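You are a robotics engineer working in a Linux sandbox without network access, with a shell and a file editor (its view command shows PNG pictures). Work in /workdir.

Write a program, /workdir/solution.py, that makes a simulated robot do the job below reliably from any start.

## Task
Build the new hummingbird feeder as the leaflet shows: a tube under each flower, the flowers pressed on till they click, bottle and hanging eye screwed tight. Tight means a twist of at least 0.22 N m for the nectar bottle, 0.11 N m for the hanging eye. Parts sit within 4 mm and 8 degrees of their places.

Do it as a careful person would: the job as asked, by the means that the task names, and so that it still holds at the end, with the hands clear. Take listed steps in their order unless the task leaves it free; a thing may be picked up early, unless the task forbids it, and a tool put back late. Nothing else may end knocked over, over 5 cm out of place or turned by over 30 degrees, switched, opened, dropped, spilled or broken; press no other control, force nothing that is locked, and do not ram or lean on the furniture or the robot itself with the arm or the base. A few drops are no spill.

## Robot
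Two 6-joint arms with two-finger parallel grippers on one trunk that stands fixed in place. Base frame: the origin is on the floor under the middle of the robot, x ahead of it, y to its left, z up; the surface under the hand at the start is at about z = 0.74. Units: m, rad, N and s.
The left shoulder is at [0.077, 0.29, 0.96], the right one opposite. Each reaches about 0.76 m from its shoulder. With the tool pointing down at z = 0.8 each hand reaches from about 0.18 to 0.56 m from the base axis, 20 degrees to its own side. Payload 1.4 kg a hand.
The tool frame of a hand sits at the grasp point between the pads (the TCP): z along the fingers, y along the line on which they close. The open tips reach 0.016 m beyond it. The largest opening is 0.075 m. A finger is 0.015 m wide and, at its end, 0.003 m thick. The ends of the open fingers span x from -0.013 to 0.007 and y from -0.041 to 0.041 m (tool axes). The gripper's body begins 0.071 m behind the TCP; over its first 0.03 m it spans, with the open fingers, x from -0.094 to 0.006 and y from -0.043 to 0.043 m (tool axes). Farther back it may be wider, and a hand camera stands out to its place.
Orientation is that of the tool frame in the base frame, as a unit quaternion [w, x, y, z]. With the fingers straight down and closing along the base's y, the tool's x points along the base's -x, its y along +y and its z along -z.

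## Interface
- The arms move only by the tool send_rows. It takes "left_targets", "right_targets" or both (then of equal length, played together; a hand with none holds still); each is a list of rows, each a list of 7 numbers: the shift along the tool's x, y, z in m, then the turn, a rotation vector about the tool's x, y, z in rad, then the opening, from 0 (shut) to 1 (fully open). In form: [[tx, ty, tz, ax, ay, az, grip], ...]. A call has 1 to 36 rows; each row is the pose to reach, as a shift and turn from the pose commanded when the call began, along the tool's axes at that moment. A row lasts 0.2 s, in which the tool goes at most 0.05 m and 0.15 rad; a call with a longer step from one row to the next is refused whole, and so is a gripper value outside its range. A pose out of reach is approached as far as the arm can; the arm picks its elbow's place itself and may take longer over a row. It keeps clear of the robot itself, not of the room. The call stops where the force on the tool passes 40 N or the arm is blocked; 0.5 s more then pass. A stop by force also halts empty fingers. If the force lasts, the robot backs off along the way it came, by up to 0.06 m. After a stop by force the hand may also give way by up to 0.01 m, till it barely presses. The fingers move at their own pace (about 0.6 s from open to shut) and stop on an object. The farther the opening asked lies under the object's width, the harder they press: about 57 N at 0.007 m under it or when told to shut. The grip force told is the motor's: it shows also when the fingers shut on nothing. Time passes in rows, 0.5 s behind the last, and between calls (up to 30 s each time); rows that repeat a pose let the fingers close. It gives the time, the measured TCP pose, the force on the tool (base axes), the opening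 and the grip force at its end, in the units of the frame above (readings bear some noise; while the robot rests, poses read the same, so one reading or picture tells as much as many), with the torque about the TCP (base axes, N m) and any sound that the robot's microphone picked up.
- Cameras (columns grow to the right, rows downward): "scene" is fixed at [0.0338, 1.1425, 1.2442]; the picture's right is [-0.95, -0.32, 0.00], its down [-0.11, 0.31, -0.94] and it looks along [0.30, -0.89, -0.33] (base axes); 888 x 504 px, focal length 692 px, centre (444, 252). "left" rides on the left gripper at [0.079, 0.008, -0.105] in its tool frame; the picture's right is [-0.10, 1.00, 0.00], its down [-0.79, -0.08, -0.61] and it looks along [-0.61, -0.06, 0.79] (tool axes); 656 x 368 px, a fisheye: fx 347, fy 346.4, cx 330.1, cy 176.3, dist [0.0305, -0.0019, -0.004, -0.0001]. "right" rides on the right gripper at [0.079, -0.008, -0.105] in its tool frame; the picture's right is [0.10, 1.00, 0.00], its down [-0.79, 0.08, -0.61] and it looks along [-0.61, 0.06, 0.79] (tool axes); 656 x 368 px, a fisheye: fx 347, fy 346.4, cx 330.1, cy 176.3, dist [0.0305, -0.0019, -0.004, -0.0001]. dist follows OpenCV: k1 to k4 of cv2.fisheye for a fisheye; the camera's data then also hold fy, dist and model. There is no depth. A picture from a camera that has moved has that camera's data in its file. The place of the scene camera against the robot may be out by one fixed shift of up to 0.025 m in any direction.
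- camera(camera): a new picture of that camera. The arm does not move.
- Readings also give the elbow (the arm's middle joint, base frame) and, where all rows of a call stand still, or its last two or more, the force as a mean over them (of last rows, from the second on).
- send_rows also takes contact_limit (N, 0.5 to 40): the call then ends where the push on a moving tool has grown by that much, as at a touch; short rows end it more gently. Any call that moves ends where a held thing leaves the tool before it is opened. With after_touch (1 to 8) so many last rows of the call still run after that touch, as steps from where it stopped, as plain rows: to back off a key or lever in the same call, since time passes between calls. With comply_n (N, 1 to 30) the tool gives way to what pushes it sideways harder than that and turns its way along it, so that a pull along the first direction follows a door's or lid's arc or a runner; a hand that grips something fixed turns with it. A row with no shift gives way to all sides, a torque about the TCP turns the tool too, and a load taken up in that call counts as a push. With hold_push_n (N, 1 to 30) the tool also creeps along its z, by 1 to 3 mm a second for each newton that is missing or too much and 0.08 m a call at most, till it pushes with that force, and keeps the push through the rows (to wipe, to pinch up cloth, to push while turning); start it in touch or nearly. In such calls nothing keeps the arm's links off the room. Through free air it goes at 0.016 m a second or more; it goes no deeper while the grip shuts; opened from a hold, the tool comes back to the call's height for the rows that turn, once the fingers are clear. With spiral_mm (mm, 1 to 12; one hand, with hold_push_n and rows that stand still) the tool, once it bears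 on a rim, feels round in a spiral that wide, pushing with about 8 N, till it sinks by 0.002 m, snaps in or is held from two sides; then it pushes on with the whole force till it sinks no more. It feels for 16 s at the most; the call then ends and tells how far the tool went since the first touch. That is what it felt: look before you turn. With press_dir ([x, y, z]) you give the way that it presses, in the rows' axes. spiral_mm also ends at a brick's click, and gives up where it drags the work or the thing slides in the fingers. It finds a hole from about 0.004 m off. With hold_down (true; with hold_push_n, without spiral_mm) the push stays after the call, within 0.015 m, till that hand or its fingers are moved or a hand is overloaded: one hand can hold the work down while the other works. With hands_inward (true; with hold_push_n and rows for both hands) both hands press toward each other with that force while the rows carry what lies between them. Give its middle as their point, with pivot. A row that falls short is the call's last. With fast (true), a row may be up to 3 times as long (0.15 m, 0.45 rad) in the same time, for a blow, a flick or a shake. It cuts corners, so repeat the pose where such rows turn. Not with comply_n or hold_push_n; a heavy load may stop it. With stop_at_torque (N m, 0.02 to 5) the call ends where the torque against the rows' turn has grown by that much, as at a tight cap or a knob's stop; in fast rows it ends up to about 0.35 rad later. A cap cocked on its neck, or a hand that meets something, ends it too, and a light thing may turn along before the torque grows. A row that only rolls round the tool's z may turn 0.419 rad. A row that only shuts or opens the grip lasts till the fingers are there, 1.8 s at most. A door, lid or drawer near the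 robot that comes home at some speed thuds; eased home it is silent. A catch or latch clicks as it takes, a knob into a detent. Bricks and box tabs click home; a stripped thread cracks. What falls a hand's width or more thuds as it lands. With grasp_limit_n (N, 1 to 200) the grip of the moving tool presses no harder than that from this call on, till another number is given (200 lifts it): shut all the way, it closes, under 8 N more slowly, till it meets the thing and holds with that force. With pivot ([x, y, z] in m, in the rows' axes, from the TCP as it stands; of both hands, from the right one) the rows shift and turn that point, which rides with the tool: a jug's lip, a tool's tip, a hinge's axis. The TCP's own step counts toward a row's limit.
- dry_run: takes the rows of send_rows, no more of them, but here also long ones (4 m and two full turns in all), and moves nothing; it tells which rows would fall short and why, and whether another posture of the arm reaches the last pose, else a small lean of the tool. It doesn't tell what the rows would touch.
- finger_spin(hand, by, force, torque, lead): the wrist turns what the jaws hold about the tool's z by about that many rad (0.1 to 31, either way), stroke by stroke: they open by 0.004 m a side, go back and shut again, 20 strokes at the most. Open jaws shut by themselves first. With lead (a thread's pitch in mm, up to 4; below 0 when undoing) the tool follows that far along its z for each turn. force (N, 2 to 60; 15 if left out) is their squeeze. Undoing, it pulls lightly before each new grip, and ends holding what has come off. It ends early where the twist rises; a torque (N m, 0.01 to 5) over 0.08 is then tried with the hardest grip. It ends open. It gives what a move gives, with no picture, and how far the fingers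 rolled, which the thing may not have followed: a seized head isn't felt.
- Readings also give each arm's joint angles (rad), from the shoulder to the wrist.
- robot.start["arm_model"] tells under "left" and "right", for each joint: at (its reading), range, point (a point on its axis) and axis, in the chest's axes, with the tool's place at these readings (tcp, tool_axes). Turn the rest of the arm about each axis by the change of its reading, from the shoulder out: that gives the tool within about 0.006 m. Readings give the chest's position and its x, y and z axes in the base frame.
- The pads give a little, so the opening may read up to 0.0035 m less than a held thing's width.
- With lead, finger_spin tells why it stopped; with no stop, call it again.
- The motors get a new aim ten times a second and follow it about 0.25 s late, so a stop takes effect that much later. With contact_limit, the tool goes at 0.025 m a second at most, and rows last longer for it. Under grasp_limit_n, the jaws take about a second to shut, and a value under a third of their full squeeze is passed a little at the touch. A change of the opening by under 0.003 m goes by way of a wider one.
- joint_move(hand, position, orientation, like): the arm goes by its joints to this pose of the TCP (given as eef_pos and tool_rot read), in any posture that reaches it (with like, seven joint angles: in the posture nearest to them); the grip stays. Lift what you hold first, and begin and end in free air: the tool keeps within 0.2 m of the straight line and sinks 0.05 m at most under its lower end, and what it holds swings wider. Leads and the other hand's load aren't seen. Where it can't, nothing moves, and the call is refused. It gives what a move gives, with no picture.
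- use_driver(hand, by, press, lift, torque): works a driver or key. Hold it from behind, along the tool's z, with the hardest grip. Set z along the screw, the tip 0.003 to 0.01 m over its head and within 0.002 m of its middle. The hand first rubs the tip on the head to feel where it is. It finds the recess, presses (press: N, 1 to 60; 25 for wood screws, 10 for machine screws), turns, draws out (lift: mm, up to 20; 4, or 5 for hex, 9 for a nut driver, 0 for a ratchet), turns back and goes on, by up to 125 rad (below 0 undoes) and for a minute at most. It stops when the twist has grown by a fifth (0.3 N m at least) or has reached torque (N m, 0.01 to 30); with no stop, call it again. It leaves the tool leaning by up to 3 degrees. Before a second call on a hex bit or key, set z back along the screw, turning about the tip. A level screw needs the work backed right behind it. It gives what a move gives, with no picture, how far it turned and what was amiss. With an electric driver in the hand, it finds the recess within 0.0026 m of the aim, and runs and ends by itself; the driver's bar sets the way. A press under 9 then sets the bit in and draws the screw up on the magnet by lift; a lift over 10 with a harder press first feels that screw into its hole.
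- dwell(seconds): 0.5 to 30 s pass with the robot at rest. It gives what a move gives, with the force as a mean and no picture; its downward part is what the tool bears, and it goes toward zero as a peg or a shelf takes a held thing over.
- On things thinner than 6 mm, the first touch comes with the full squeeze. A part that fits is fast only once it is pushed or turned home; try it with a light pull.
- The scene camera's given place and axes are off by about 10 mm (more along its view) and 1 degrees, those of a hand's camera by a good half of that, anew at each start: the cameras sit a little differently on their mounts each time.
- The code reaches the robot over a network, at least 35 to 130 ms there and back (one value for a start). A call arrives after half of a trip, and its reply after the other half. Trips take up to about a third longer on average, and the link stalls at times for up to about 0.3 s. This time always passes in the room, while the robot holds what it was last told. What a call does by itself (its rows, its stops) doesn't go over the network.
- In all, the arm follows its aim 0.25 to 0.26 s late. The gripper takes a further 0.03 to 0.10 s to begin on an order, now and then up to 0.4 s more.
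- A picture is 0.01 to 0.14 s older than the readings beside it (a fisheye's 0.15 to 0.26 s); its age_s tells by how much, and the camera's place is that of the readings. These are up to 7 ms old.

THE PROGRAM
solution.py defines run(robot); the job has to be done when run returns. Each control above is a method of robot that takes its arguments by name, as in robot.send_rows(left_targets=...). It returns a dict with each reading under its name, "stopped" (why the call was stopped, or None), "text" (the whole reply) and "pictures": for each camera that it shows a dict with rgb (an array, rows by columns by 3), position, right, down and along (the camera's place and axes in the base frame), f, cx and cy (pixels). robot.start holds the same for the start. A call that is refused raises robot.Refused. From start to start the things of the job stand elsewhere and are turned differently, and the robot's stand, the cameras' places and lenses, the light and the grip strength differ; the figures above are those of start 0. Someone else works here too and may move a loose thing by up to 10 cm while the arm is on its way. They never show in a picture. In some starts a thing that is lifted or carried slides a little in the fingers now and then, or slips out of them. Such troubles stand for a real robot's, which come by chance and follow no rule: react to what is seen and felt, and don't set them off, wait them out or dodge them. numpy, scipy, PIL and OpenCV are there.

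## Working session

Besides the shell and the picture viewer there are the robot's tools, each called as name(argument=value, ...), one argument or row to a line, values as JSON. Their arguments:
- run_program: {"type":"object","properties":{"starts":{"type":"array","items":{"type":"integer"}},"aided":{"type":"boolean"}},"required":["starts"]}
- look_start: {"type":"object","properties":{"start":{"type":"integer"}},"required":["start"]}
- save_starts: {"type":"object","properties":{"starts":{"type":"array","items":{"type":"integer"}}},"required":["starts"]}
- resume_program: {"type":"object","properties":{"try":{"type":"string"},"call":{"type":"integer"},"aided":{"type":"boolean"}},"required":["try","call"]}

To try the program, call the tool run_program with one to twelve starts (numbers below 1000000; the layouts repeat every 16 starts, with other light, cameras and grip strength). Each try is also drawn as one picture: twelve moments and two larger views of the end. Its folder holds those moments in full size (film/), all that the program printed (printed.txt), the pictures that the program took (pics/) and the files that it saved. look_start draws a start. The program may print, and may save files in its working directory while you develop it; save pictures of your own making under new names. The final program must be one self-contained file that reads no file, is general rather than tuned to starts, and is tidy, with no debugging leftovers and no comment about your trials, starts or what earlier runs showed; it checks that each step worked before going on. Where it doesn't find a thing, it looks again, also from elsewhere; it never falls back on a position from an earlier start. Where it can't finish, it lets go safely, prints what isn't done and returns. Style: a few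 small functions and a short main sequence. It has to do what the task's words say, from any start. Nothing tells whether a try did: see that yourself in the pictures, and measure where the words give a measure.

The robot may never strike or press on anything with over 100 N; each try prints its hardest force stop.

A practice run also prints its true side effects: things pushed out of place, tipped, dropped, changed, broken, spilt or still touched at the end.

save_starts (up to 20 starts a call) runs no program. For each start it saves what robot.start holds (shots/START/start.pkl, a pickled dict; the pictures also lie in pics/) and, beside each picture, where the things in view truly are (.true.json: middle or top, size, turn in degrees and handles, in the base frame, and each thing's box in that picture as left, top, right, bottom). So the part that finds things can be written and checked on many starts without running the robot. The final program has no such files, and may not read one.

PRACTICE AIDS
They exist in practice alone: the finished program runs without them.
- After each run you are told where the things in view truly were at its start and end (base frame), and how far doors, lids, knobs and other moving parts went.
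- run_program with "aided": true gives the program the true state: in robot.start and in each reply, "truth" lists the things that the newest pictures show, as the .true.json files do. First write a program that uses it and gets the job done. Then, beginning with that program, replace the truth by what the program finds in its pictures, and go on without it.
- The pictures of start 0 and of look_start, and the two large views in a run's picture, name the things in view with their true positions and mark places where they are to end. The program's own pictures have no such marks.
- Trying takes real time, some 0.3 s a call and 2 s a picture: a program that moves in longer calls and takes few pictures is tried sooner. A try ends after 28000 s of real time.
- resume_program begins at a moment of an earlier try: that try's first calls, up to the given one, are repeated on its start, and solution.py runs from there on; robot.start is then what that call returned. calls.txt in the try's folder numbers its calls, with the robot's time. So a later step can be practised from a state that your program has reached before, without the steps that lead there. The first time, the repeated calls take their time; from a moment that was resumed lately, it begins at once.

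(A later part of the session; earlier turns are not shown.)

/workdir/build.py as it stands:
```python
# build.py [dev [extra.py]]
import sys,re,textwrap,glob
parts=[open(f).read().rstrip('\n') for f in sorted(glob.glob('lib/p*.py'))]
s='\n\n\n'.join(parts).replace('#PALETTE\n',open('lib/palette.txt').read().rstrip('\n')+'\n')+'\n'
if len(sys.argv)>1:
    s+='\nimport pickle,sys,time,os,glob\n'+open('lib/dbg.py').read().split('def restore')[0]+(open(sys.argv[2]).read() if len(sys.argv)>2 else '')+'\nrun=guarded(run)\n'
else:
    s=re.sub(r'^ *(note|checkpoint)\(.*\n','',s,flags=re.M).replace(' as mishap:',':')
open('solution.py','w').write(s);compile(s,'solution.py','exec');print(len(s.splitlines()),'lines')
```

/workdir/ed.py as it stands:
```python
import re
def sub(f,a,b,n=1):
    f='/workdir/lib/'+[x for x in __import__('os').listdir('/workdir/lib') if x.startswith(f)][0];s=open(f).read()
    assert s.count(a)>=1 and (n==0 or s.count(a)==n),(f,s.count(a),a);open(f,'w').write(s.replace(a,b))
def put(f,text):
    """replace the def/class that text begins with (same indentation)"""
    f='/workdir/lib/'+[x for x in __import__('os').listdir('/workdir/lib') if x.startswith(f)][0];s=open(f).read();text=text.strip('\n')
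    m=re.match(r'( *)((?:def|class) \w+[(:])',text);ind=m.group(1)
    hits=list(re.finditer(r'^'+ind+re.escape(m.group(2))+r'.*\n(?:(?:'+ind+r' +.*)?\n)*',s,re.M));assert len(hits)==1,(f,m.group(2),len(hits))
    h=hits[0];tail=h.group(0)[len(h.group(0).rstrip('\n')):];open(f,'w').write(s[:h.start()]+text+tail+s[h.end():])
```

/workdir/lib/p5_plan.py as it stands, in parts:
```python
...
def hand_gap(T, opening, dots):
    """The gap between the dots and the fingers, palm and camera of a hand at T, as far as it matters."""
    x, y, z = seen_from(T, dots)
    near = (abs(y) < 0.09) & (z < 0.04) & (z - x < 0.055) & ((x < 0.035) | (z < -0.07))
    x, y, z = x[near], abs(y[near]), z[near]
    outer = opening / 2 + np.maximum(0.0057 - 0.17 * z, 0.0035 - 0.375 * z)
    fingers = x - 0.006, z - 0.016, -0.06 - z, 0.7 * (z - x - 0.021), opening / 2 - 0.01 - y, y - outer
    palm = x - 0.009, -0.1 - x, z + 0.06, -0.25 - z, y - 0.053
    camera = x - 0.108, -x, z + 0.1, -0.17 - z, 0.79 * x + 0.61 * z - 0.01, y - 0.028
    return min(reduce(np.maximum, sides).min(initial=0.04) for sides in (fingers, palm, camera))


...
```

```bash
cd /workdir && cat lib/p4_world.py; cat lib/dbg.py; cat x_far.py; cat which; cat t5.py; cat rep.sh
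```

```text
# ---------------------------------------------------------------- what is where

# How many there are, the turn after which one looks the same (0: any), the tilts at which it can rest,
# and the patches by which it is spotted: colours, height on its axis and size in mm.
Kind = namedtuple('Kind', 'count period tilts patches')
KINDS = {
    'basin': Kind(1, 2 * pi / 5, (0,), [((WHITE,), 22, 150)]),
    'cover': Kind(1, 2 * pi / 5, (0,), [((RED,), 5, 115)]),
    'bottle': Kind(1, 0, (0, pi / 2, 1.2, 0.85), [((GLASS,), 60, 60), ((RED,), 99, 26), ((RED,), 6, 22)]),
    'moat': Kind(1, 0, (0, pi, 1.41), [((BLUE, NAVY), 13, 47)]),
    'ring': Kind(1, 0, (0,), [((BLACK,), 3, 26)]),
    'perch': Kind(5, pi, (0, 1.54), [((GREEN,), 33, 25)]),
    'rack': Kind(2, pi, (0,), [((WOOD, GREEN), 12, 110)]),
    'board': Kind(1, pi, (0,), [((WOOD,), 6, 95)]),
    'flower': Kind(5, 2 * pi / 5, (0, pi, 1.3), [((YELLOW,), 12, 26)]),
    'eye': Kind(1, pi, (0, 1.72), [((BRASS, YELLOW), 20, 20)]),
    'tube': Kind(5, 0, (0, 1.43, pi), [((WHITE,), 19, 16)]),
}
WOODEN = ('rack', 'board')
CELL, MAP_CORNER, MAP_CELLS = 0.005, np.array([0.1, -0.8]), (170, 320)
MAP_POINTS = np.dstack([np.indices(MAP_CELLS).transpose(1, 2, 0) * CELL + MAP_CORNER, np.full(MAP_CELLS, TABLE_Z)])

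# Spreads of a pose: shifts in mm, then turns in mrad.
STANDING, FALLEN = (3, 3, 0.1, 3, 3, 50), (3, 3, 2, 90, 90, 70)
IN_HAND, SEATED = (2, 2, 2, 40, 60, 40), (1.5, 1.5, 2, 20, 20, 30)
OFFSETS, PLAY = np.array([12, 15, 22, 40, 30, 45]) * MM, np.array([4, 3, 3, 5, 6, 6]) * MM
# In the middle of its workspace the tool's position reads about right, whatever the joints' offsets.
Q_MIDDLE = np.array([0, 0.3, 1.8, 1.05, 0, 0])
MIDDLE = {side: forward(side, Q_MIDDLE)[:3, 3] for side in SHOULDER}


def adjoint(origin, R=np.eye(3)):
    """Takes a shift and a turn about the origin, in the axes R, to a twist about the base's origin."""
    return np.block([[R, skew(origin) @ R], [0 * R, R]])


def spread(sigmas, pivot=(0, 0, 0)):
    root = adjoint(pivot) * np.array(sigmas) * MM
    return root @ root.T


def twisted(T, twist):
    return pose(T[:3, 3] + twist[:3] + np.cross(twist[3:], T[:3, 3]), rot(twist[3:]) @ T[:3, :3])


def tipped(kind, tilt, yaw):
    """The turn of a part that has tipped over toward a heading; a flower then lies on two petals and the eye flat."""
    return turn(z=yaw) @ turn(y=tilt) @ turn(z={'flower': pi / 5, 'eye': pi / 2}.get(kind, 0))


def resting(kind, R, xy, floor=TABLE_Z):
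    """The pose of a part that is turned by R and rests with its middle over xy."""
    return at(*(xy - R[:2, :3] @ MESH[kind].middle), floor - apply(R, MESH[kind].corners)[:, 2].min()) @ R


class Body:
    """A rigid thing whose pose on its parent (the table, a hand or the basin) is estimated."""

    def __init__(self, world, kind, parent, T, sigmas, doubt=1.0):
        self.world, self.kind, self.mesh = world, kind, MESH.get(kind)
        self.cells = world.enrol(self, 6)
        self.seen, self.missed, self.quality, self.credit, self.fast = False, False, 0.0, 0, False
        self.put(parent, T, sigmas, doubt)

    def put(self, parent, T, sigmas, doubt=1.0, pivot=None):
        """Set the pose anew; sigmas tell how far a nudge may move it, doubt how much of that it is off now."""
        self.parent, self.T = parent, T.copy()
        middle = T[:3, :3] @ self.mesh.middle if self.mesh else np.zeros(3)
        self.nudge = spread(sigmas, middle if pivot is None else pivot - T[:3, 3])
        if self.kind in KINDS and not KINDS[self.kind].period:
            spin = np.r_[0, 0, 0, T[:3, 2]]
            across = np.eye(6) - np.outer(spin, spin)
            self.nudge = across @ self.nudge @ across
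            x, y, z = T[1, :3] * np.copysign(1, T[1, 1]) if parent else np.cross([0, 0, 1], T[:3, 2]) @ T[:3, :3]
            self.T = T @ turn(z=np.arctan2(-x, y + abs(z)))
        self.world.P[self.cells] = self.world.P[:, self.cells] = 0
        self.loosen(doubt)

    def loosen(self, share):
        self.world.P[np.ix_(self.cells, self.cells)] += self.nudge * share ** 2

    def pose(self):
        return self.parent.pose() @ self.T if self.parent else self.T.copy()

    def middle(self):
        return apply(self.pose(), [self.mesh.middle])[0]

    def dots(self):
        return apply(self.pose(), self.mesh.dots)

    def motion(self):
        """The body's twist for each error in the estimate."""
        A = self.parent.motion() if self.parent else np.zeros((6, len(self.world.P)))
        A[:, self.cells] = adjoint(self.pose()[:3, 3], self.pose()[:3, :3] @ self.T[:3, :3].T)
        return A

    def correct(self, change):
        self.T = pose(self.T[:3, 3] + change[:3], rot(change[3:]) @ self.T[:3, :3])


class Hand:
    """Where a tool truly is: the joint readings plus their estimated offsets and play."""

    def __init__(self, world, side, q, offsets, mount):
        self.world, self.side, self.q = world, side, q
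        self.cells, self.error = world.enrol(self, 15), np.r_[offsets, np.zeros(9)]
        world.P[self.cells, self.cells] = np.r_[OFFSETS, PLAY, [0.003] * 3] ** 2
        self.camera = Body(world, 'camera', self, mount, (6, 4, 6, 8, 8, 8))
        self.parts = [Body(world, kind, self, np.eye(4), np.zeros(6)) for kind in ('finger', 'thumb', 'palm')]
        self.setbacks = []
        self.moved(q, FULL_OPENING)

    def read(self, reply):
        self.moved(read_joints(reply, self.side), reply[self.side + '_width'])

    def moved(self, q, width):
        travel, play, P = abs(q - self.q), self.cells[6:12], self.world.P
        kept = np.exp(-travel * [12, 1, 1, 6, 12, 12] - 0.3 * travel.sum() - 0.01)
        P[play] *= kept[:, None]
        P[:, play] *= kept
        P[play, play] += (1 - kept ** 2) * PLAY ** 2
        self.q, self.width = q, width
        self.correct(np.r_[np.zeros(6), self.error[6:12] * (kept - 1), np.zeros(3)])
        for finger, sign in zip(self.parts, (1, -1)):
            finger.put(self, at(y=sign * self.width / 2), (0.3, 1.5, 0.3, 10, 2, 2), 0.3)

    def pose(self):
        return self.T

    def true_pose(self, q):
        return at(*self.shift) @ forward(self.side, q + self.error[:6] + self.error[6:12])

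    def joints_for(self, T):
        return inverse(self.side, at(*-self.shift) @ T) - self.error[:6] - self.error[6:12]

    def motion(self):
        J, A = jacobian(self.side, self.q + self.error[:6], -self.shift), np.zeros((6, len(self.world.P)))
        A[:, self.cells] = np.c_[J, J, np.eye(6, 3)]
        A[:3, self.cells[:6]] -= jacobian(self.side, Q_MIDDLE + self.error[:6], MIDDLE[self.side] - self.shift)[:3]
        return A

    def correct(self, change):
        self.error += change
        self.shift = self.error[12:] + MIDDLE[self.side] - forward(self.side, Q_MIDDLE + self.error[:6])[:3, 3]
        self.T = self.true_pose(self.q)


class World:
    """One Kalman filter over both arms' errors and every thing's pose, fed by outlines in the pictures."""

    def __init__(self, start):
        self.reset([(side, read_joints(start, side), np.zeros(6), MOUNT[side]) for side in SHOULDER])

    def start_over(self):
        """Forget everything, but begin from what has been learnt of the arms."""
        self.reset([(side, hand.q, hand.error[:6], hand.camera.T) for side, hand in self.hands.items()])

    def reset(self, hands):
        self.P, self.members, self.bare = np.zeros((280, 280)), [], np.zeros(MAP_CELLS, np.uint8)
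        self.leeway = 0.0
        self.hands = {hand[0]: Hand(self, *hand) for hand in hands}

    def enrol(self, member, size):
        cells = np.setdiff1d(np.arange(len(self.P)), [cell for other in self.members for cell in other.cells])[:size]
        self.members.append(member)
        return cells

    def forget(self, body):
        self.members = [member for member in self.members if member is not body]

    def things(self, *kinds):
        return [body for body in self.members if isinstance(body, Body) and body.kind in (kinds or KINDS)]

    def observe(self, hand, picture, search=()):
        """Correct the estimate by a picture; also look in it for missing things of the kinds in search."""
        self.track(picture, hand, hand.parts[:2])
        for body in self.things():
            body.seen = body.missed = False
        self.track(picture, hand, [body for body in self.in_view(hand) if body.kind in KINDS])
        if search:
            for body in self.things(*search):
                self.reconsider(picture, hand, body)
            for kind in search:
                self.discover(picture, hand, kind)
            self.map_table(picture, hand)

    def in_view(self, hand):
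        view, shown = inv(hand.camera.pose()), []
        for body in self.things():
            if in_frame(project(apply(view @ body.pose(), body.mesh.corners))).any():
                shown.append(body)
        return shown + hand.parts

    def scene(self, hand, bodies):
        view = inv(hand.camera.pose())
        return [(body.mesh, view @ body.pose()) for body in bodies]

    def scene_without(self, hand, bodies):
        """All that may hide the bodies from the hand's camera or show behind them."""
        others = [body for body in self.in_view(hand) if body not in bodies]
        return self.scene(hand, others) + [(MESH['plate'], inv(hand.camera.pose()))]

    def track(self, picture, hand, bodies):
        if not bodies:
            return
        found = zip(bodies, contours(self.scene(hand, bodies), self.scene_without(hand, bodies)))
        for body, contour in sorted(found, key=lambda pair: -len(pair[1].points) * pair[0].mesh.radius):
            if len(contour.points) >= 12:
                self.follow(picture, hand, body, contour)

    def follow(self, picture, hand, body, contour):
        """Fit one body; if it clearly lies farther off than the estimate allows, it has been nudged."""
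        A = body.motion() - hand.camera.motion()
        expected, own = A @ self.P @ A.T, A[:, body.cells]
        match = picture.match(contour, body.pose(), hand.camera.pose(), expected + own @ body.nudge @ own.T)
        nudged = np.linalg.solve(np.eye(6) + match.weight @ expected, match.weight @ match.twist) @ match.twist > 25
        body.quality, body.seen = match.quality, match.quality > (0.58 if nudged else 0.43 if body.credit else 0.52)
        body.missed = not body.seen and len(contour.points) >= 30
        if body.seen:
            body.loosen(1.0 if nudged else 0.04)
            if not body.credit and not body.parent:
                free = body.cells[[0, 1, 2, 5]]
                self.P[free, free] += [0.1, 0.1, 1e-4 * (body.kind in ('bottle', 'eye')), 0.1 * (body.nudge[5, 5] > 1e-4)]
            body.credit = min(body.credit + (len(contour.points) >= 20), 2) or 1
            self.absorb(A, match.weight, match.pull)
        elif body.kind in KINDS:
            points = apply(inv(hand.camera.pose()) @ body.pose(), contour.points)
            gone = picture.belief(project(points) - 2 * contour.normals, contour.outside, contour.inside).mean() > 0.3
            if (gone and norm(points[0]) < 0.33 + 3 * body.mesh.radius) or body.credit < 2:
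                body.credit = max(body.credit - 1, 0)
            if not body.credit and not body.parent and not body.fast:
                self.forget(body)
        return match

    def absorb(self, A, weight, pull):
        PA = self.P @ A.T
        gain = PA @ inv(np.eye(len(A)) + weight @ A @ PA)
        self.P -= gain @ weight @ PA.T
        self.P = (self.P + self.P.T) / 2
        for member in self.members:
            member.correct(gain[member.cells] @ pull)

    def touch(self, body, host, gap):
        """Correct the estimate by a contact that was felt where it had a gap under the body's foot."""
        A = inv(adjoint(body.pose()[:3, 3]))[2:3] @ (body.motion() - host.motion())
        weight = np.array([[0.0006 ** -2]])
        self.absorb(A, weight, -gap * weight[0])

    def riders(self, parent):
        return [body for body in self.things() if body.parent is parent]

    def blobs(self, picture, hand, kind):
        """Viewing rays to the kind's patches that no known thing explains, each with the patch's height."""
        camera, unexplained = hand.camera.pose(), np.ones(SIZE[::-1], np.uint8)
        for body in self.in_view(hand):
            for _, rings in PIECES[body.kind] if (body.kind in WOODEN) == (kind in WOODEN) else ():
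                pixels = project(apply(inv(camera) @ body.pose(), rings.reshape(-1, 3) * MM))
                hull = cv2.convexHull(pixels.round().astype(np.int32))
                cv2.polylines(cv2.fillConvexPoly(unexplained, hull, 0), [hull], True, 0, 3)
        for colours, height, size in KINDS[kind].patches:
            tried = []
            for odds in (0.3, 3):
                mask = cv2.morphologyEx(picture.mask(colours, odds) & unexplained, cv2.MORPH_OPEN, np.ones((2, 2)))
                _, _, stats, centres = cv2.connectedComponentsWithStats(cv2.morphologyEx(mask, cv2.MORPH_CLOSE, np.ones((3, 3))))
                for area, ray in zip(stats[1:, 4], pixel_rays(centres[1:]) @ camera[:3, :3].T):
                    distance = (TABLE_Z + min(height, 50) * MM - camera[2, 3]) / min(ray[2], -1e-3)
                    x, y, _ = camera[:3, 3] + ray * distance
                    fits = 0.55 < np.sqrt(area) * distance / FOCAL[0] / (size * MM) < 1.6
                    if fits and area > 50 and 0.13 < x < 0.85 and abs(y) < 0.75 and all(norm(ray - r) > 0.01 for r in tried):
                        tried.append(ray)
                        yield ray, height * MM

    def floor_under(self, kind, tilt, xy):
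        if kind == 'perch' and tilt < 0.1:
            return TABLE_Z + 0.004
        for other in self.things('cover') + self.things('basin', *WOODEN) if MESH[kind].radius < 0.04 else ():
            top, (x, y, _) = other.mesh.corners.max(0), apply(inv(other.pose()), [[*xy, TABLE_Z]])[0]
            if other.kind in WOODEN and abs(x) < top[0] and abs(y) < top[1]:
                return TABLE_Z + top[2]
            if other.kind not in WOODEN and np.hypot(x, y) < 0.075:
                return other.pose()[2, 3] + 0.004
        return TABLE_Z

    def rest_on_ray(self, kind, R, eye, ray, height):
        """The pose, turned by R, that rests on what is under it and has the point at this height of its axis on the ray."""
        floor, T = TABLE_Z, resting(kind, R, 0, 0)
        point = apply(T, [[0, 0, height]])[0]
        for _ in range(2):
            xy = (eye + ray * (floor + point[2] - eye[2]) / ray[2] - point)[:2]
            floor = self.floor_under(kind, lean(T), xy)
        return at(*xy, floor) @ T

    def guesses(self, picture, camera, kind, tilt, ray, height):
        period = KINDS[kind].period if tilt in (0, pi) else 2 * pi
        yaws = np.arange(0, period - 0.01, pi / 10) if period else [0]
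        poses = np.array([self.rest_on_ray(kind, tipped(kind, tilt, yaw), camera[:3, 3], ray, height) for yaw in yaws])
        likeness = picture.likeness(MESH[kind], inv(camera) @ poses)
        return [poses[k] for k in np.argsort(-likeness)[:4] if likeness[k] > 0.3]

    def best_fit(self, picture, hand, mesh, poses, sigmas, gone=()):
        """Fit rough guesses to the picture, keep refining the best, and give its quality and pose."""
        camera, others = hand.camera.pose(), ()
        A = inv(adjoint(poses[0][:3, 3])) @ hand.camera.motion()
        sigmas = np.hypot(sigmas, np.sqrt(np.diag(A @ self.P @ A.T)) / MM)
        for scale, keep in ((1.0, 3), (0.5, 1), (0.25, 1)):
            fits = []
            for T in poses:
                contour, = contours([(mesh, inv(camera) @ T)], others)
                if len(contour.points) >= 16 and norm(contour.normals.mean(0)) < 0.5:
                    middle = apply(T, [mesh.middle])[0]
                    doubt = spread([3 + 200 * mesh.radius] * 2 + [1, *sigmas[3:5], 200], middle)
                    doubt[:3, :3] += np.outer(*[unit(middle - camera[:3, 3]) * sigmas[2] * MM] * 2)
                    match = picture.match(contour, T, camera, doubt * scale ** 2)
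                    fits.append((match.strict_quality, twisted(T, match.twist)))
            fits = sorted(fits, key=lambda fit: -fit[0])[:keep]
            if not fits or fits[0][0] < 0.25:
                return 0, None
            poses, others = [T for _, T in fits], self.scene_without(hand, gone)
        return fits[0]

    def discover(self, picture, hand, kind):
        for ray, height in self.blobs(picture, hand, kind) if self.lacks(kind) else ():
            T, tilt = self.identify(picture, hand, kind, ray, height, 0.55) if self.lacks(kind) else (None, 0)
            if T is not None:
                self.admit(picture, hand, kind, T, tilt)

    def identify(self, picture, hand, kind, ray, height, least, gone=()):
        """The best resting pose of a kind on a ray and its tilt, if it fits that well; from afar, standing is given more credit."""
        best, camera = (least, None, 0), hand.camera.pose()
        for tilt in KINDS[kind].tilts:
            poses = self.guesses(picture, camera, kind, tilt, ray, height) if best[0] < 0.85 else []
            if poses:
                quality, T = self.best_fit(picture, hand, MESH[kind], poses, FALLEN if tilt % pi else STANDING, gone)
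                handicap = max(0.08, 0.008 * norm((poses[0] - camera)[:3, 3]) / MESH[kind].radius) * bool(tilt)
                best = max(best, (quality - handicap, T, tilt), key=lambda fit: fit[0])
        return best[1:]

    def reconsider(self, picture, hand, body):
        """From some sides a fallen part looks like a standing one: replace it if it fits better the other way."""
        if body.seen and not body.parent and len(KINDS[body.kind].tilts) > 1 and body.quality < 0.7 + 0.2 * (lean(body.T) > 0.5):
            ray = body.middle() - hand.camera.pose()[:3, 3]
            T, tilt = self.identify(picture, hand, body.kind, ray, body.mesh.middle[2], body.quality, [body])
            if T is not None and abs(tilt - lean(body.T)) > 0.5:
                body.credit = 0
                self.forget(body)
                self.admit(picture, hand, body.kind, T, tilt)

    def relocate(self, picture, hand, basin):
        """Look for a basin that may have been moved or turned, with all that it carries, around where it was."""
        parts, view = [basin] + self.riders(basin), inv(hand.camera.pose())
        layout = [(body.kind, inv(basin.T) @ body.pose()) for body in parts]

        def likeliest(T, steps, yaws, layout, bonus=0):
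            poses = np.array([at(x, y) @ T @ turn(z=yaw) for x, y, yaw in product(steps, steps, yaws)])
            return poses[np.argmax(sum(picture.likeness(MESH[kind], view @ poses @ own) for kind, own in layout) + bonus)]

        T = likeliest(basin.T, np.linspace(-0.12, 0.12, 25), [0], [part for part in layout if part[0] == 'cover'] or layout)
        T = likeliest(T, np.linspace(-0.016, 0.016, 9), np.linspace(-0.6, 0.6, 13), layout)
        whole = Mesh([(colours, apply(own, rings * MM) / MM) for kind, own in layout for colours, rings in PIECES[kind]])
        quality, T = self.best_fit(picture, hand, whole, [T @ turn(z=yaw) for yaw in (0, -0.4, 0.4)], STANDING, parts)
        if quality > 0.4:
            T = at(*T[:2, 3], TABLE_Z) @ turn(z=heading(basin.T) + wrap(heading(T) - heading(basin.T), 2 * pi / 5))
            basin.put(None, T, STANDING)
            basin.credit = 0
            self.track(picture, hand, [basin])
            basin.T = likeliest(basin.T, [0], np.arange(5) * 2 * pi / 5, layout, 0.25 * np.eye(5)[0])
            self.track(picture, hand, parts)
        note('  relocated', quality, basin.T[:2, 3], '%.0f' % np.degrees(heading(basin.T)))

    def refit(self, picture, hand, body):
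        """Look for a held part that has slid or swung in the fingers."""
        poses = [hand.T @ at(*PADS) @ turn(y=angle) @ at(*-PADS) @ body.T for angle in np.linspace(-1.2, 1.2, 9)]
        quality, T = self.best_fit(picture, hand, body.mesh, poses, FALLEN, [body])
        if quality > 0.45:
            body.put(hand, inv(hand.T) @ T, IN_HAND, 1.0, PADS)
            self.track(picture, hand, [body])

    def probe(self, picture, hand, kind, parent, T):
        """Admit a missing part if the picture clearly shows one at this pose."""
        if self.lacks(kind) and self.vacant(kind, T):
            body = Body(self, kind, parent, inv(parent.pose()) @ T, SEATED)
            self.track(picture, hand, [body])
            if body.quality < 0.7:
                self.forget(body)

    def vacant(self, kind, T):
        return all(norm((other.pose() - T)[:3, 3]) > 0.013 for other in self.things(kind))

    def lacks(self, kind):
        return len(self.things(kind)) < KINDS[kind].count

    def admit(self, picture, hand, kind, T, tilt):
        middle, eye = apply(T, [MESH[kind].middle])[0], hand.camera.pose()[:3, 3]
        R = pose(R=T[:3, :3]) if tilt % pi else turn(z=heading(T @ turn(y=-tilt))) @ turn(y=tilt)
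        T = self.rest_on_ray(kind, R, eye, middle - eye, MESH[kind].middle[2])
        if self.vacant(kind, T):
            self.track(picture, hand, [Body(self, kind, None, T, FALLEN if tilt % pi else STANDING)])

    def map_table(self, picture, hand):
        """Mark the places where the bare table shows."""
        pixels = project(apply(inv(hand.camera.pose()), MAP_POINTS)).astype('f')
        table = cv2.erode(picture.mask([TABLE], 1), np.ones((3, 3)))
        self.bare |= cv2.morphologyEx(cv2.remap(table, pixels, None, cv2.INTER_NEAREST), cv2.MORPH_OPEN, np.ones((3, 3)))
def overlay(world,hand,rgb,sc=1.5):
    im=cv2.resize(np.asarray(rgb,np.uint8)[:,:,::-1],None,fx=sc,fy=sc,interpolation=cv2.INTER_CUBIC)
    B=world.in_view(hand);S=world.scene(hand,B)
    for b,(m,T),c in zip(B,S,contours(S)):
        uv=project(apply(T,c.points))
        for u in uv: cv2.circle(im,tuple((((u+.5)*sc-.5)*4).round().astype(int)),3,(0,255,0) if b.seen else (255,0,255),-1,cv2.LINE_AA,2)
        if len(uv) and b.kind in KINDS: cv2.putText(im,b.kind[:2]+'%d'%(getattr(b,'q',0)*100),tuple((uv.max(0)*sc).astype(int)),0,0.4,(0,0,0),1,cv2.LINE_AA)
    return im
_follow=World.follow
def follow(self,picture,hand,body,contour):
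    m=_follow(self,picture,hand,body,contour);body.q=m.quality;return m
World.follow=follow
def describe(b):
    T=b.pose();return '%s(%.0f %.0f %.0f l%.0f h%.0f c%d)'%(b.kind,*b.middle()*1000,np.degrees(lean(T)),np.degrees(heading(T)),b.credit)
class G: cap=2000;t=0;calls=0;log=None;n=0;rec=None;world=None;last=None
def fmt(a):
    if isinstance(a,(float,np.floating)): return '%.1f'%(a*1000)
    if isinstance(a,np.ndarray): return '['+' '.join('%.1f'%(x*1000) for x in a.ravel())+']'
    return str(a)
def note(*a):
    if G.log is None: G.log=open('log.txt','w')
    print('%d t%.0f'%(G.calls,G.t),*map(fmt,a),file=G.log,flush=True)
class Spy:
    def __init__(s,robot): s.r=robot;s.start=robot.start;s.Refused=robot.Refused;s.known=set(robot.start)|{'stopped','text','pictures','truth'}
    def __getattr__(s,name):
        def call(**k):
            if G.calls>G.cap: raise RuntimeError('call cap')
            G.calls+=1;o=getattr(s.r,name)(**k);G.t=o.get('t',G.t)
            if 't' in o: G.last=o
            if 'truth' in o: G.truth=o['truth']
            x={a:b for a,b in o.items() if a not in s.known and 'mean' not in a and 'allow' not in a and a not in ('taken','stops so far') and 'stopped' not in a}
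            if x or o.get('stopped'): note('  reply',name,(o.get('stopped') or '')[:90],str(x)[:200])
            return o
        return call
if 'Builder' in globals():
    _look=Arm.look
    def look(self,*a,**k):
        rgb=_look(self,*a,**k);h=self.hand
        if G.rec is None: G.rec=open('rec.pkl','wb')
        pickle.dump(dict(call=G.calls,side=self.side,q=h.q,err=h.error.copy(),hand=h.T,w=h.width,cam=h.camera.pose(),truth=getattr(G,'truth',None),B=[(b.kind,b.pose(),b.seen,id(b)) for b in self.world.in_view(h)],Q=[getattr(b,'q',0) for b in self.world.in_view(h)]),G.rec);G.rec.flush()
        return rgb
    Arm.look=look
    _send=Arm.send
    def send(self,*a,**k):
        o=_send(self,*a,**k);s=self.side
        with open('moves.pkl','ab') as f: pickle.dump((G.calls,s,self.command,self.hand.q,np.r_[o[s+'_wrist_force'],o[s+'_ft_torque']],self.sag.copy(),sys._getframe(1).f_code.co_name,np.array(a[0])),f)
        return o
    Arm.send=send
    _pick=Builder.pick
    def pick(self,plan):
        body=plan.body;note('PICK',describe(body),plan.side,'tilt %.0f w%.0f o%.0f cost %.1f'%(np.degrees(plan.grasp.tilt),plan.grasp.width*1000,plan.opening*1000,plan.cost),'' if plan.goals.depth else 'TO TABLE')
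        _pick(self,plan);arm=self.busy
        note('  held w',arm.hand.width,body.T[:3,3],'q%.2f'%body.quality)
    Builder.pick=pick
    def posture(h,T):
        q=h.joints_for(T);return '%s tilt %.0f r%.0f q3 %.2f q5 %.1f q6 %.1f'%(h.side,np.degrees(np.arctan2(-T[2,0],-T[2,2])),1000*norm((T[:3,3]-SHOULDER[h.side])[:2]),q[2],q[4],q[5])
    _fit=Builder.fit
    def fit(self,arm,seat): note('FIT',seat_pose(seat)[:2,3],posture(arm.hand,seat_pose(seat)@inv(arm.load.T)));_fit(self,arm,seat)
    Builder.fit=fit
    _sd=Builder.set_down
    def set_down(self,arm,T): b=arm.load;note('SET',T[:2,3],'lean %.0f'%np.degrees(lean(T)),posture(arm.hand,T@inv(b.T)));_sd(self,arm,T);note('  lies',describe(b))
    Builder.set_down=set_down
def checkpoint(b,kind):
    if kind=='survey': note('SURVEY',{k:len(b.world.things(k)) for k in KINDS if b.world.lacks(k)},*[describe(x) for x in b.world.things() if x.credit<2 or lean(x.pose())>.2 or x.kind=='basin'])
    save(b,kind)
def build(b,kinds):
    b.basin.fast=True
    for kind in kinds:
        try: b.complete(kind);b.secure_flowers()
        except Hopeless as e:
            note('HOPELESS',kind,e);b.stand_clear()
    b.stand_clear();note('END missing',{k:int(b.missing(k)) for k in PLACES if b.missing(k)})
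def guarded(f):
    def run(robot):
        try: f(Spy(robot))
        except Exception:
            import traceback;note('CRASH',traceback.format_exc())
        note('cpu %.0f'%time.process_time())
    return run
def save(b,name):
    r=b.robot
    for o in (b,*b.arms.values()): o.robot=None
    import types;m=sys.modules.setdefault('dev',types.ModuleType('dev'))
    for c in (Builder,Arm,World,Hand,Body,Mesh,Plan,Grasp,Goals): c.__module__='dev';setattr(m,c.__name__,c)
    M={x:x.mesh for x in b.world.members if isinstance(x,Body)}
    for x in M: x.mesh=None
    pickle.dump(b,open(f'state_{G.calls:04d}_{name}.pkl','wb'))
    for x in M: x.mesh=M[x]
    for o in (b,*b.arms.values()): o.robot=r
def restore(f,robot=None):
    import types;m=sys.modules.setdefault('dev',types.ModuleType('dev'))
    for c in (Builder,Arm,World,Hand,Body,Mesh,Plan,Grasp,Goals): setattr(m,c.__name__,c)
    f=sorted(glob.glob('/workdir/runs/'+f))[-1];b=pickle.load(open(f,'rb'));G.calls=int(os.path.basename(f)[6:10])
    for x in b.world.members:
        if isinstance(x,Body): x.mesh=MESH.get(x.kind);x.missed=False
        else: x.setbacks=getattr(x,'setbacks',[])
    if not hasattr(b,'busy'):
        b.busy,b.plan,b.deliveries=b.arms['right'],None,0
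        for a in b.arms.values(): a.sag=SAG.copy()
    for o in (b,*b.arms.values()): o.robot=robot;o.last_place=getattr(o,'last_place',WORKPLACE)
    if 'earlier_clicks' not in vars(b):
        b.earlier_clicks=b.arms['left'].clicks=0;b.arms['right'].clicks=len(b.fitted('flower'))
    return b
exec(open('/workdir/lib/dbg.py').read().split('def restore')[1].join(['def restore','']))
def run(robot):
    f=open('/workdir/which').read().strip();b=restore(f+'/state*survey*',robot)
    note(f);w=b.world
    for kind in ('flower','moat','tube'):
      troubled=False
      for _ in range(6):
        try:
            if troubled:
                b.withdraw()
                if b.in_doubt(kind): b.inspect(kind)
                troubled=False
            if b.holder: b.put_away(b.holder);continue
            body=max(w.things(kind),key=lambda x:shoulder_distance(x.T[:2,3]))
            if shoulder_distance(body.T[:2,3])<0.67: break
            for w.leeway in (0,0.004):
                plan=plan_transfer(w,body,body.T,table_stops(w,body,np.array([.42,np.clip(body.T[1,3],-.2,.2)])),obstacles(w,body))
                if plan: break
            if not plan: note('HOPELESS',describe(body));break
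            note('q3 %.2f risk %.1f'%(w.hands[plan.side].joints_for(plan.grasp.T)[2],plan.grasp.cost),w.leeway)
            b.pick(plan)
        except Mishap as m: note('MISHAP',m);troubled=True
025_start68
from fake import *
for st in ('025_start68','024_start52'):
  b=restore(st+'/state*survey*',Rb);w=b.world
  body=max(w.things('flower'),key=lambda b:b.T[0,3]);h=w.hands['right'];dots=obstacles(w,body)
  O=list(grasps(body.kind,body.pose(),True));Q=h.joints_for(np.array([g.T for g in O]))
  for i in np.argsort(-np.nan_to_num(Q[:,2])):
    g=O[i];o=g.width+.013
    if slack(Q[i])>0 and Q[i,2]>.4 and hand_gap(g.T,o,dots)>-.006:
        print('q3 %.2f tilt %.1f s%.0f z%.1f c%.1f'%(Q[i,2],np.degrees(g.tilt),g.short*1000,apply(g.T,[PADS])[0,2]*1000-740,g.cost),'gap %.1f'%(1000*hand_gap(g.T,o,dots)),'tab %.1f'%(1000*(apply(g.T,BODY_CORNERS)[1,2]-TABLE_Z)),blindness(g.T,dots),'%.1f'%approach(h,g,dots)[0])
for d in runs/$1_start*; do echo == ${d##*start}; grep -E "MISHAP|HOPE|END|DROP|Error|SURVEY|cpu|heard.*(crack|thud|pop)" $d/log.txt | cut -c1-130; done; python tab.py $1 cover tube flower perch ring bottle moat eye | grep -v '^  [0-9]* $'
```

```bash
cd /workdir && python - <<'E'
from ed import *
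sub('p5','0.79 * x + 0.61 * z - 0.01,','0.79 * x + 0.61 * z - 0.0078,')
E
python build.py dev && python t5.py
```

```text
2037 lines
q3 0.65 tilt 54.5 s12 z17.7 c2.9 gap -1.9 tab 9.4 5 inf
q3 0.65 tilt 54.5 s12 z15.2 c2.3 gap -4.4 tab 6.9 5 inf
q3 0.63 tilt 54.5 s12 z17.7 c3.4 gap -2.1 tab 9.4 5 inf
q3 0.63 tilt 54.5 s12 z15.2 c2.8 gap -4.6 tab 6.9 5 inf
q3 0.59 tilt 54.5 s9 z17.7 c1.9 gap -2.0 tab 9.4 5 inf
q3 0.58 tilt 54.5 s9 z15.2 c1.3 gap -4.5 tab 6.9 5 inf
q3 0.57 tilt 54.5 s9 z17.7 c2.4 gap -2.2 tab 9.4 5 inf
q3 0.57 tilt 54.5 s9 z15.2 c1.8 gap -4.7 tab 6.9 5 inf
q3 0.55 tilt 53.0 s12 z17.6 c2.9 gap 2.2 tab 13.1 5 7.0
q3 0.54 tilt 53.0 s12 z15.1 c2.3 gap -0.3 tab 10.6 5 inf
q3 0.53 tilt 53.0 s12 z17.6 c3.4 gap 2.2 tab 13.1 5 7.0
q3 0.52 tilt 53.0 s12 z15.1 c2.8 gap -0.2 tab 10.6 5 inf
q3 0.51 tilt 54.5 s6 z17.7 c1.2 gap -2.1 tab 9.4 5 inf
q3 0.51 tilt 54.5 s6 z15.2 c0.6 gap -4.6 tab 6.9 5 inf
q3 0.49 tilt 54.5 s6 z17.7 c1.7 gap -2.2 tab 9.4 5 inf
q3 0.48 tilt 54.5 s6 z15.2 c1.1 gap -4.6 tab 6.9 5 inf
q3 0.46 tilt 53.0 s9 z17.6 c1.9 gap 2.2 tab 13.1 5 7.0
q3 0.46 tilt 53.0 s9 z15.1 c1.3 gap -0.3 tab 10.6 5 inf
q3 0.43 tilt 53.0 s9 z17.6 c2.4 gap 2.2 tab 13.1 5 7.0
q3 0.43 tilt 53.0 s9 z15.1 c1.8 gap -0.3 tab 10.6 5 inf
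q3 0.67 tilt 54.5 s12 z17.7 c2.9 gap -1.8 tab 9.4 5 inf
q3 0.67 tilt 54.5 s12 z15.2 c2.3 gap -4.3 tab 6.9 5 inf
q3 0.65 tilt 54.5 s12 z17.7 c3.4 gap -2.2 tab 9.4 5 inf
q3 0.65 tilt 54.5 s12 z15.2 c2.8 gap -4.7 tab 6.9 5 inf
q3 0.61 tilt 54.5 s9 z17.7 c1.9 gap -1.9 tab 9.4 5 inf
q3 0.61 tilt 54.5 s9 z15.2 c1.3 gap -4.4 tab 6.9 5 inf
q3 0.59 tilt 54.5 s9 z17.7 c2.4 gap -2.1 tab 9.4 5 inf
q3 0.59 tilt 54.5 s9 z15.2 c1.8 gap -4.6 tab 6.9 5 inf
q3 0.58 tilt 53.0 s12 z17.6 c2.9 gap 2.4 tab 13.1 5 6.9
q3 0.57 tilt 53.0 s12 z15.1 c2.3 gap -0.1 tab 10.6 5 inf
q3 0.55 tilt 53.0 s12 z17.6 c3.4 gap 2.3 tab 13.1 5 7.0
q3 0.55 tilt 53.0 s12 z15.1 c2.8 gap -0.2 tab 10.6 5 inf
q3 0.54 tilt 54.5 s6 z17.7 c1.2 gap -2.1 tab 9.4 5 inf
q3 0.54 tilt 54.5 s6 z15.2 c0.6 gap -4.5 tab 6.9 5 inf
q3 0.51 tilt 54.5 s6 z17.7 c1.7 gap -2.1 tab 9.4 5 inf
q3 0.51 tilt 54.5 s6 z15.2 c1.1 gap -4.6 tab 6.9 5 inf
q3 0.50 tilt 53.0 s9 z17.6 c1.9 gap 2.3 tab 13.1 5 7.0
q3 0.49 tilt 53.0 s9 z15.1 c1.3 gap -0.2 tab 10.6 5 inf
q3 0.46 tilt 53.0 s9 z17.6 c2.4 gap 2.2 tab 13.1 5 7.0
q3 0.46 tilt 53.0 s9 z15.1 c1.8 gap -0.2 tab 10.6 5 inf
q3 0.43 tilt 51.5 s12 z17.5 c2.9 gap 6.1 tab 16.8 5 5.7
q3 0.43 tilt 51.5 s12 z15.0 c2.3 gap 3.7 tab 14.3 5 6.4
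```

```bash
cd /workdir && echo 025_start68 > which; python build.py dev x_far.py
```

```text
2059 lines
```

resume_program(
  try="025_start68",
  call=30,
  aided=true,
)

```text
start 68: the program ran to its end; ended at 184 s after 72 calls; force stops 0; side effects: none; picture: runs/034_start68/film.png
truly, at the start (base frame, m): feeder basin middle [0.493, -0.132, 0.773], turned -82.0 degrees; feeder cover middle [0.573, 0.111, 0.751], turned 106.0 degrees; feed tube middle [0.718, 0.262, 0.756], turned -76.0 degrees; feeder perch middle [0.426, -0.351, 0.765], turned -95.0 degrees; feed tube middle [0.714, 0.122, 0.756], turned 144.0 degrees; feeder perch middle [0.422, -0.396, 0.765], turned -95.0 degrees; feed tube middle [0.351, 0.166, 0.756], turned 141.0 degrees; feeder perch middle [0.418, -0.442, 0.765], turned -95.0 degrees; feed tube middle [0.653, -0.045, 0.756], turned -177.0 degrees; feeder perch middle [0.414, -0.488, 0.765], turned -95.0 degrees; feed tube middle [0.339, -0.134, 0.756], turned 2.0 degrees; feeder perch middle [0.409, -0.534, 0.765], turned -95.0 degrees; seal ring middle [0.702, 0.351, 0.743], turned -156.0 degrees; ant moat middle [0.768, 0.203, 0.753], turned -172.0 degrees; feeder flower middle [0.701, -0.281, 0.75], turned 141.0 degrees; feeder flower middle [0.755, -0.449, 0.75], turned 103.0 degrees
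truly, at the end (base frame, m): feeder basin middle [0.493, -0.132, 0.773], turned -82.0 degrees; feeder cover middle [0.573, 0.111, 0.751], turned 106.0 degrees; feed tube middle [0.718, 0.262, 0.756], turned -76.0 degrees; feeder perch middle [0.426, -0.351, 0.765], turned -95.0 degrees; feed tube middle [0.378, 0.301, 0.746], turned 157.0 degrees; feeder perch middle [0.422, -0.396, 0.765], turned -95.0 degrees; feed tube middle [0.351, 0.166, 0.756], turned 141.0 degrees; feeder perch middle [0.418, -0.442, 0.765], turned -95.0 degrees; feed tube middle [0.653, -0.045, 0.756], turned -177.0 degrees; feeder perch middle [0.414, -0.488, 0.765], turned -95.0 degrees; feed tube middle [0.339, -0.134, 0.756], turned 2.0 degrees; feeder perch middle [0.409, -0.534, 0.765], turned -95.0 degrees; seal ring middle [0.702, 0.351, 0.743], turned -156.0 degrees; ant moat middle [0.487, 0.298, 0.753], turned -158.0 degrees; feeder flower middle [0.701, -0.281, 0.75], turned 141.0 degrees; feeder flower middle [0.44, -0.261, 0.75], turned 114.0 degrees
```

```bash
cd /workdir; cat runs/034*/log.txt | cut -c1-160
```

```text
30 t0 025_start68
30 t0 q3 0.55 risk 2.9 0
30 t0 PICK flower(757 -450 749 l0 h86 c2) right tilt 53 w30 o49 cost 13.3 TO TABLE
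43 t78   width 29.2
46 t82   held w 29.2 [5.8 0.2 28.1] q0.75
46 t82 SET [445.0 -260.0] lean 0 right tilt 49 r369 q3 2.62 q5 0.0 q6 0.0
55 t99   lies flower(442 -261 749 l0 h96 c2)
55 t99 q3 0.84 risk 0.0 0
55 t99 PICK moat(771 203 753 l0 h1 c2) left tilt 54 w52 o70 cost 1.6 TO TABLE
69 t127   width 49.8
71 t129   held w 49.8 [15.8 0.1 17.5] q0.78
71 t129 SET [475.0 300.0] lean 0 left tilt 56 r409 q3 2.60 q5 -0.0 q6 -0.0
80 t145   lies moat(486 301 753 l0 h0 c2)
80 t145 q3 1.10 risk 0.6 0
80 t145 PICK tube(715 125 756 l0 h-0 c2) left tilt 52 w14 o46 cost 2.9 TO TABLE
91 t165   width 13.7
93 t167   held w 13.7 [19.4 0.1 28.9] q0.80
93 t167 SET [367.1 291.3] lean 90 left tilt -38 r324 q3 1.51 q5 0.4 q6 -0.6
102 t184   lies tube(375 304 747 l89 h59 c2)
102 t184 cpu 4
```

```bash
cd /workdir && cat build.py; python build.py dev; tail -5 solution.py; cp -r lib lib035
```

```text
# build.py [dev [extra.py]]
import sys,re,textwrap,glob
parts=[open(f).read().rstrip('\n') for f in sorted(glob.glob('lib/p*.py'))]
s='\n\n\n'.join(parts).replace('#PALETTE\n',open('lib/palette.txt').read().rstrip('\n')+'\n')+'\n'
if len(sys.argv)>1:
    s+='\nimport pickle,sys,time,os,glob\n'+open('lib/dbg.py').read().split('def restore')[0]+(open(sys.argv[2]).read() if len(sys.argv)>2 else '')+'\nrun=guarded(run)\n'
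else:
    s=re.sub(r'^ *(note|checkpoint)\(.*\n','',s,flags=re.M).replace(' as mishap:',':')
open('solution.py','w').write(s);compile(s,'solution.py','exec');print(len(s.splitlines()),'lines')
2037 lines
    pickle.dump(b,open(f'state_{G.calls:04d}_{name}.pkl','wb'))
    for x in M: x.mesh=M[x]
    for o in (b,*b.arms.values()): o.robot=r

run=guarded(run)
```

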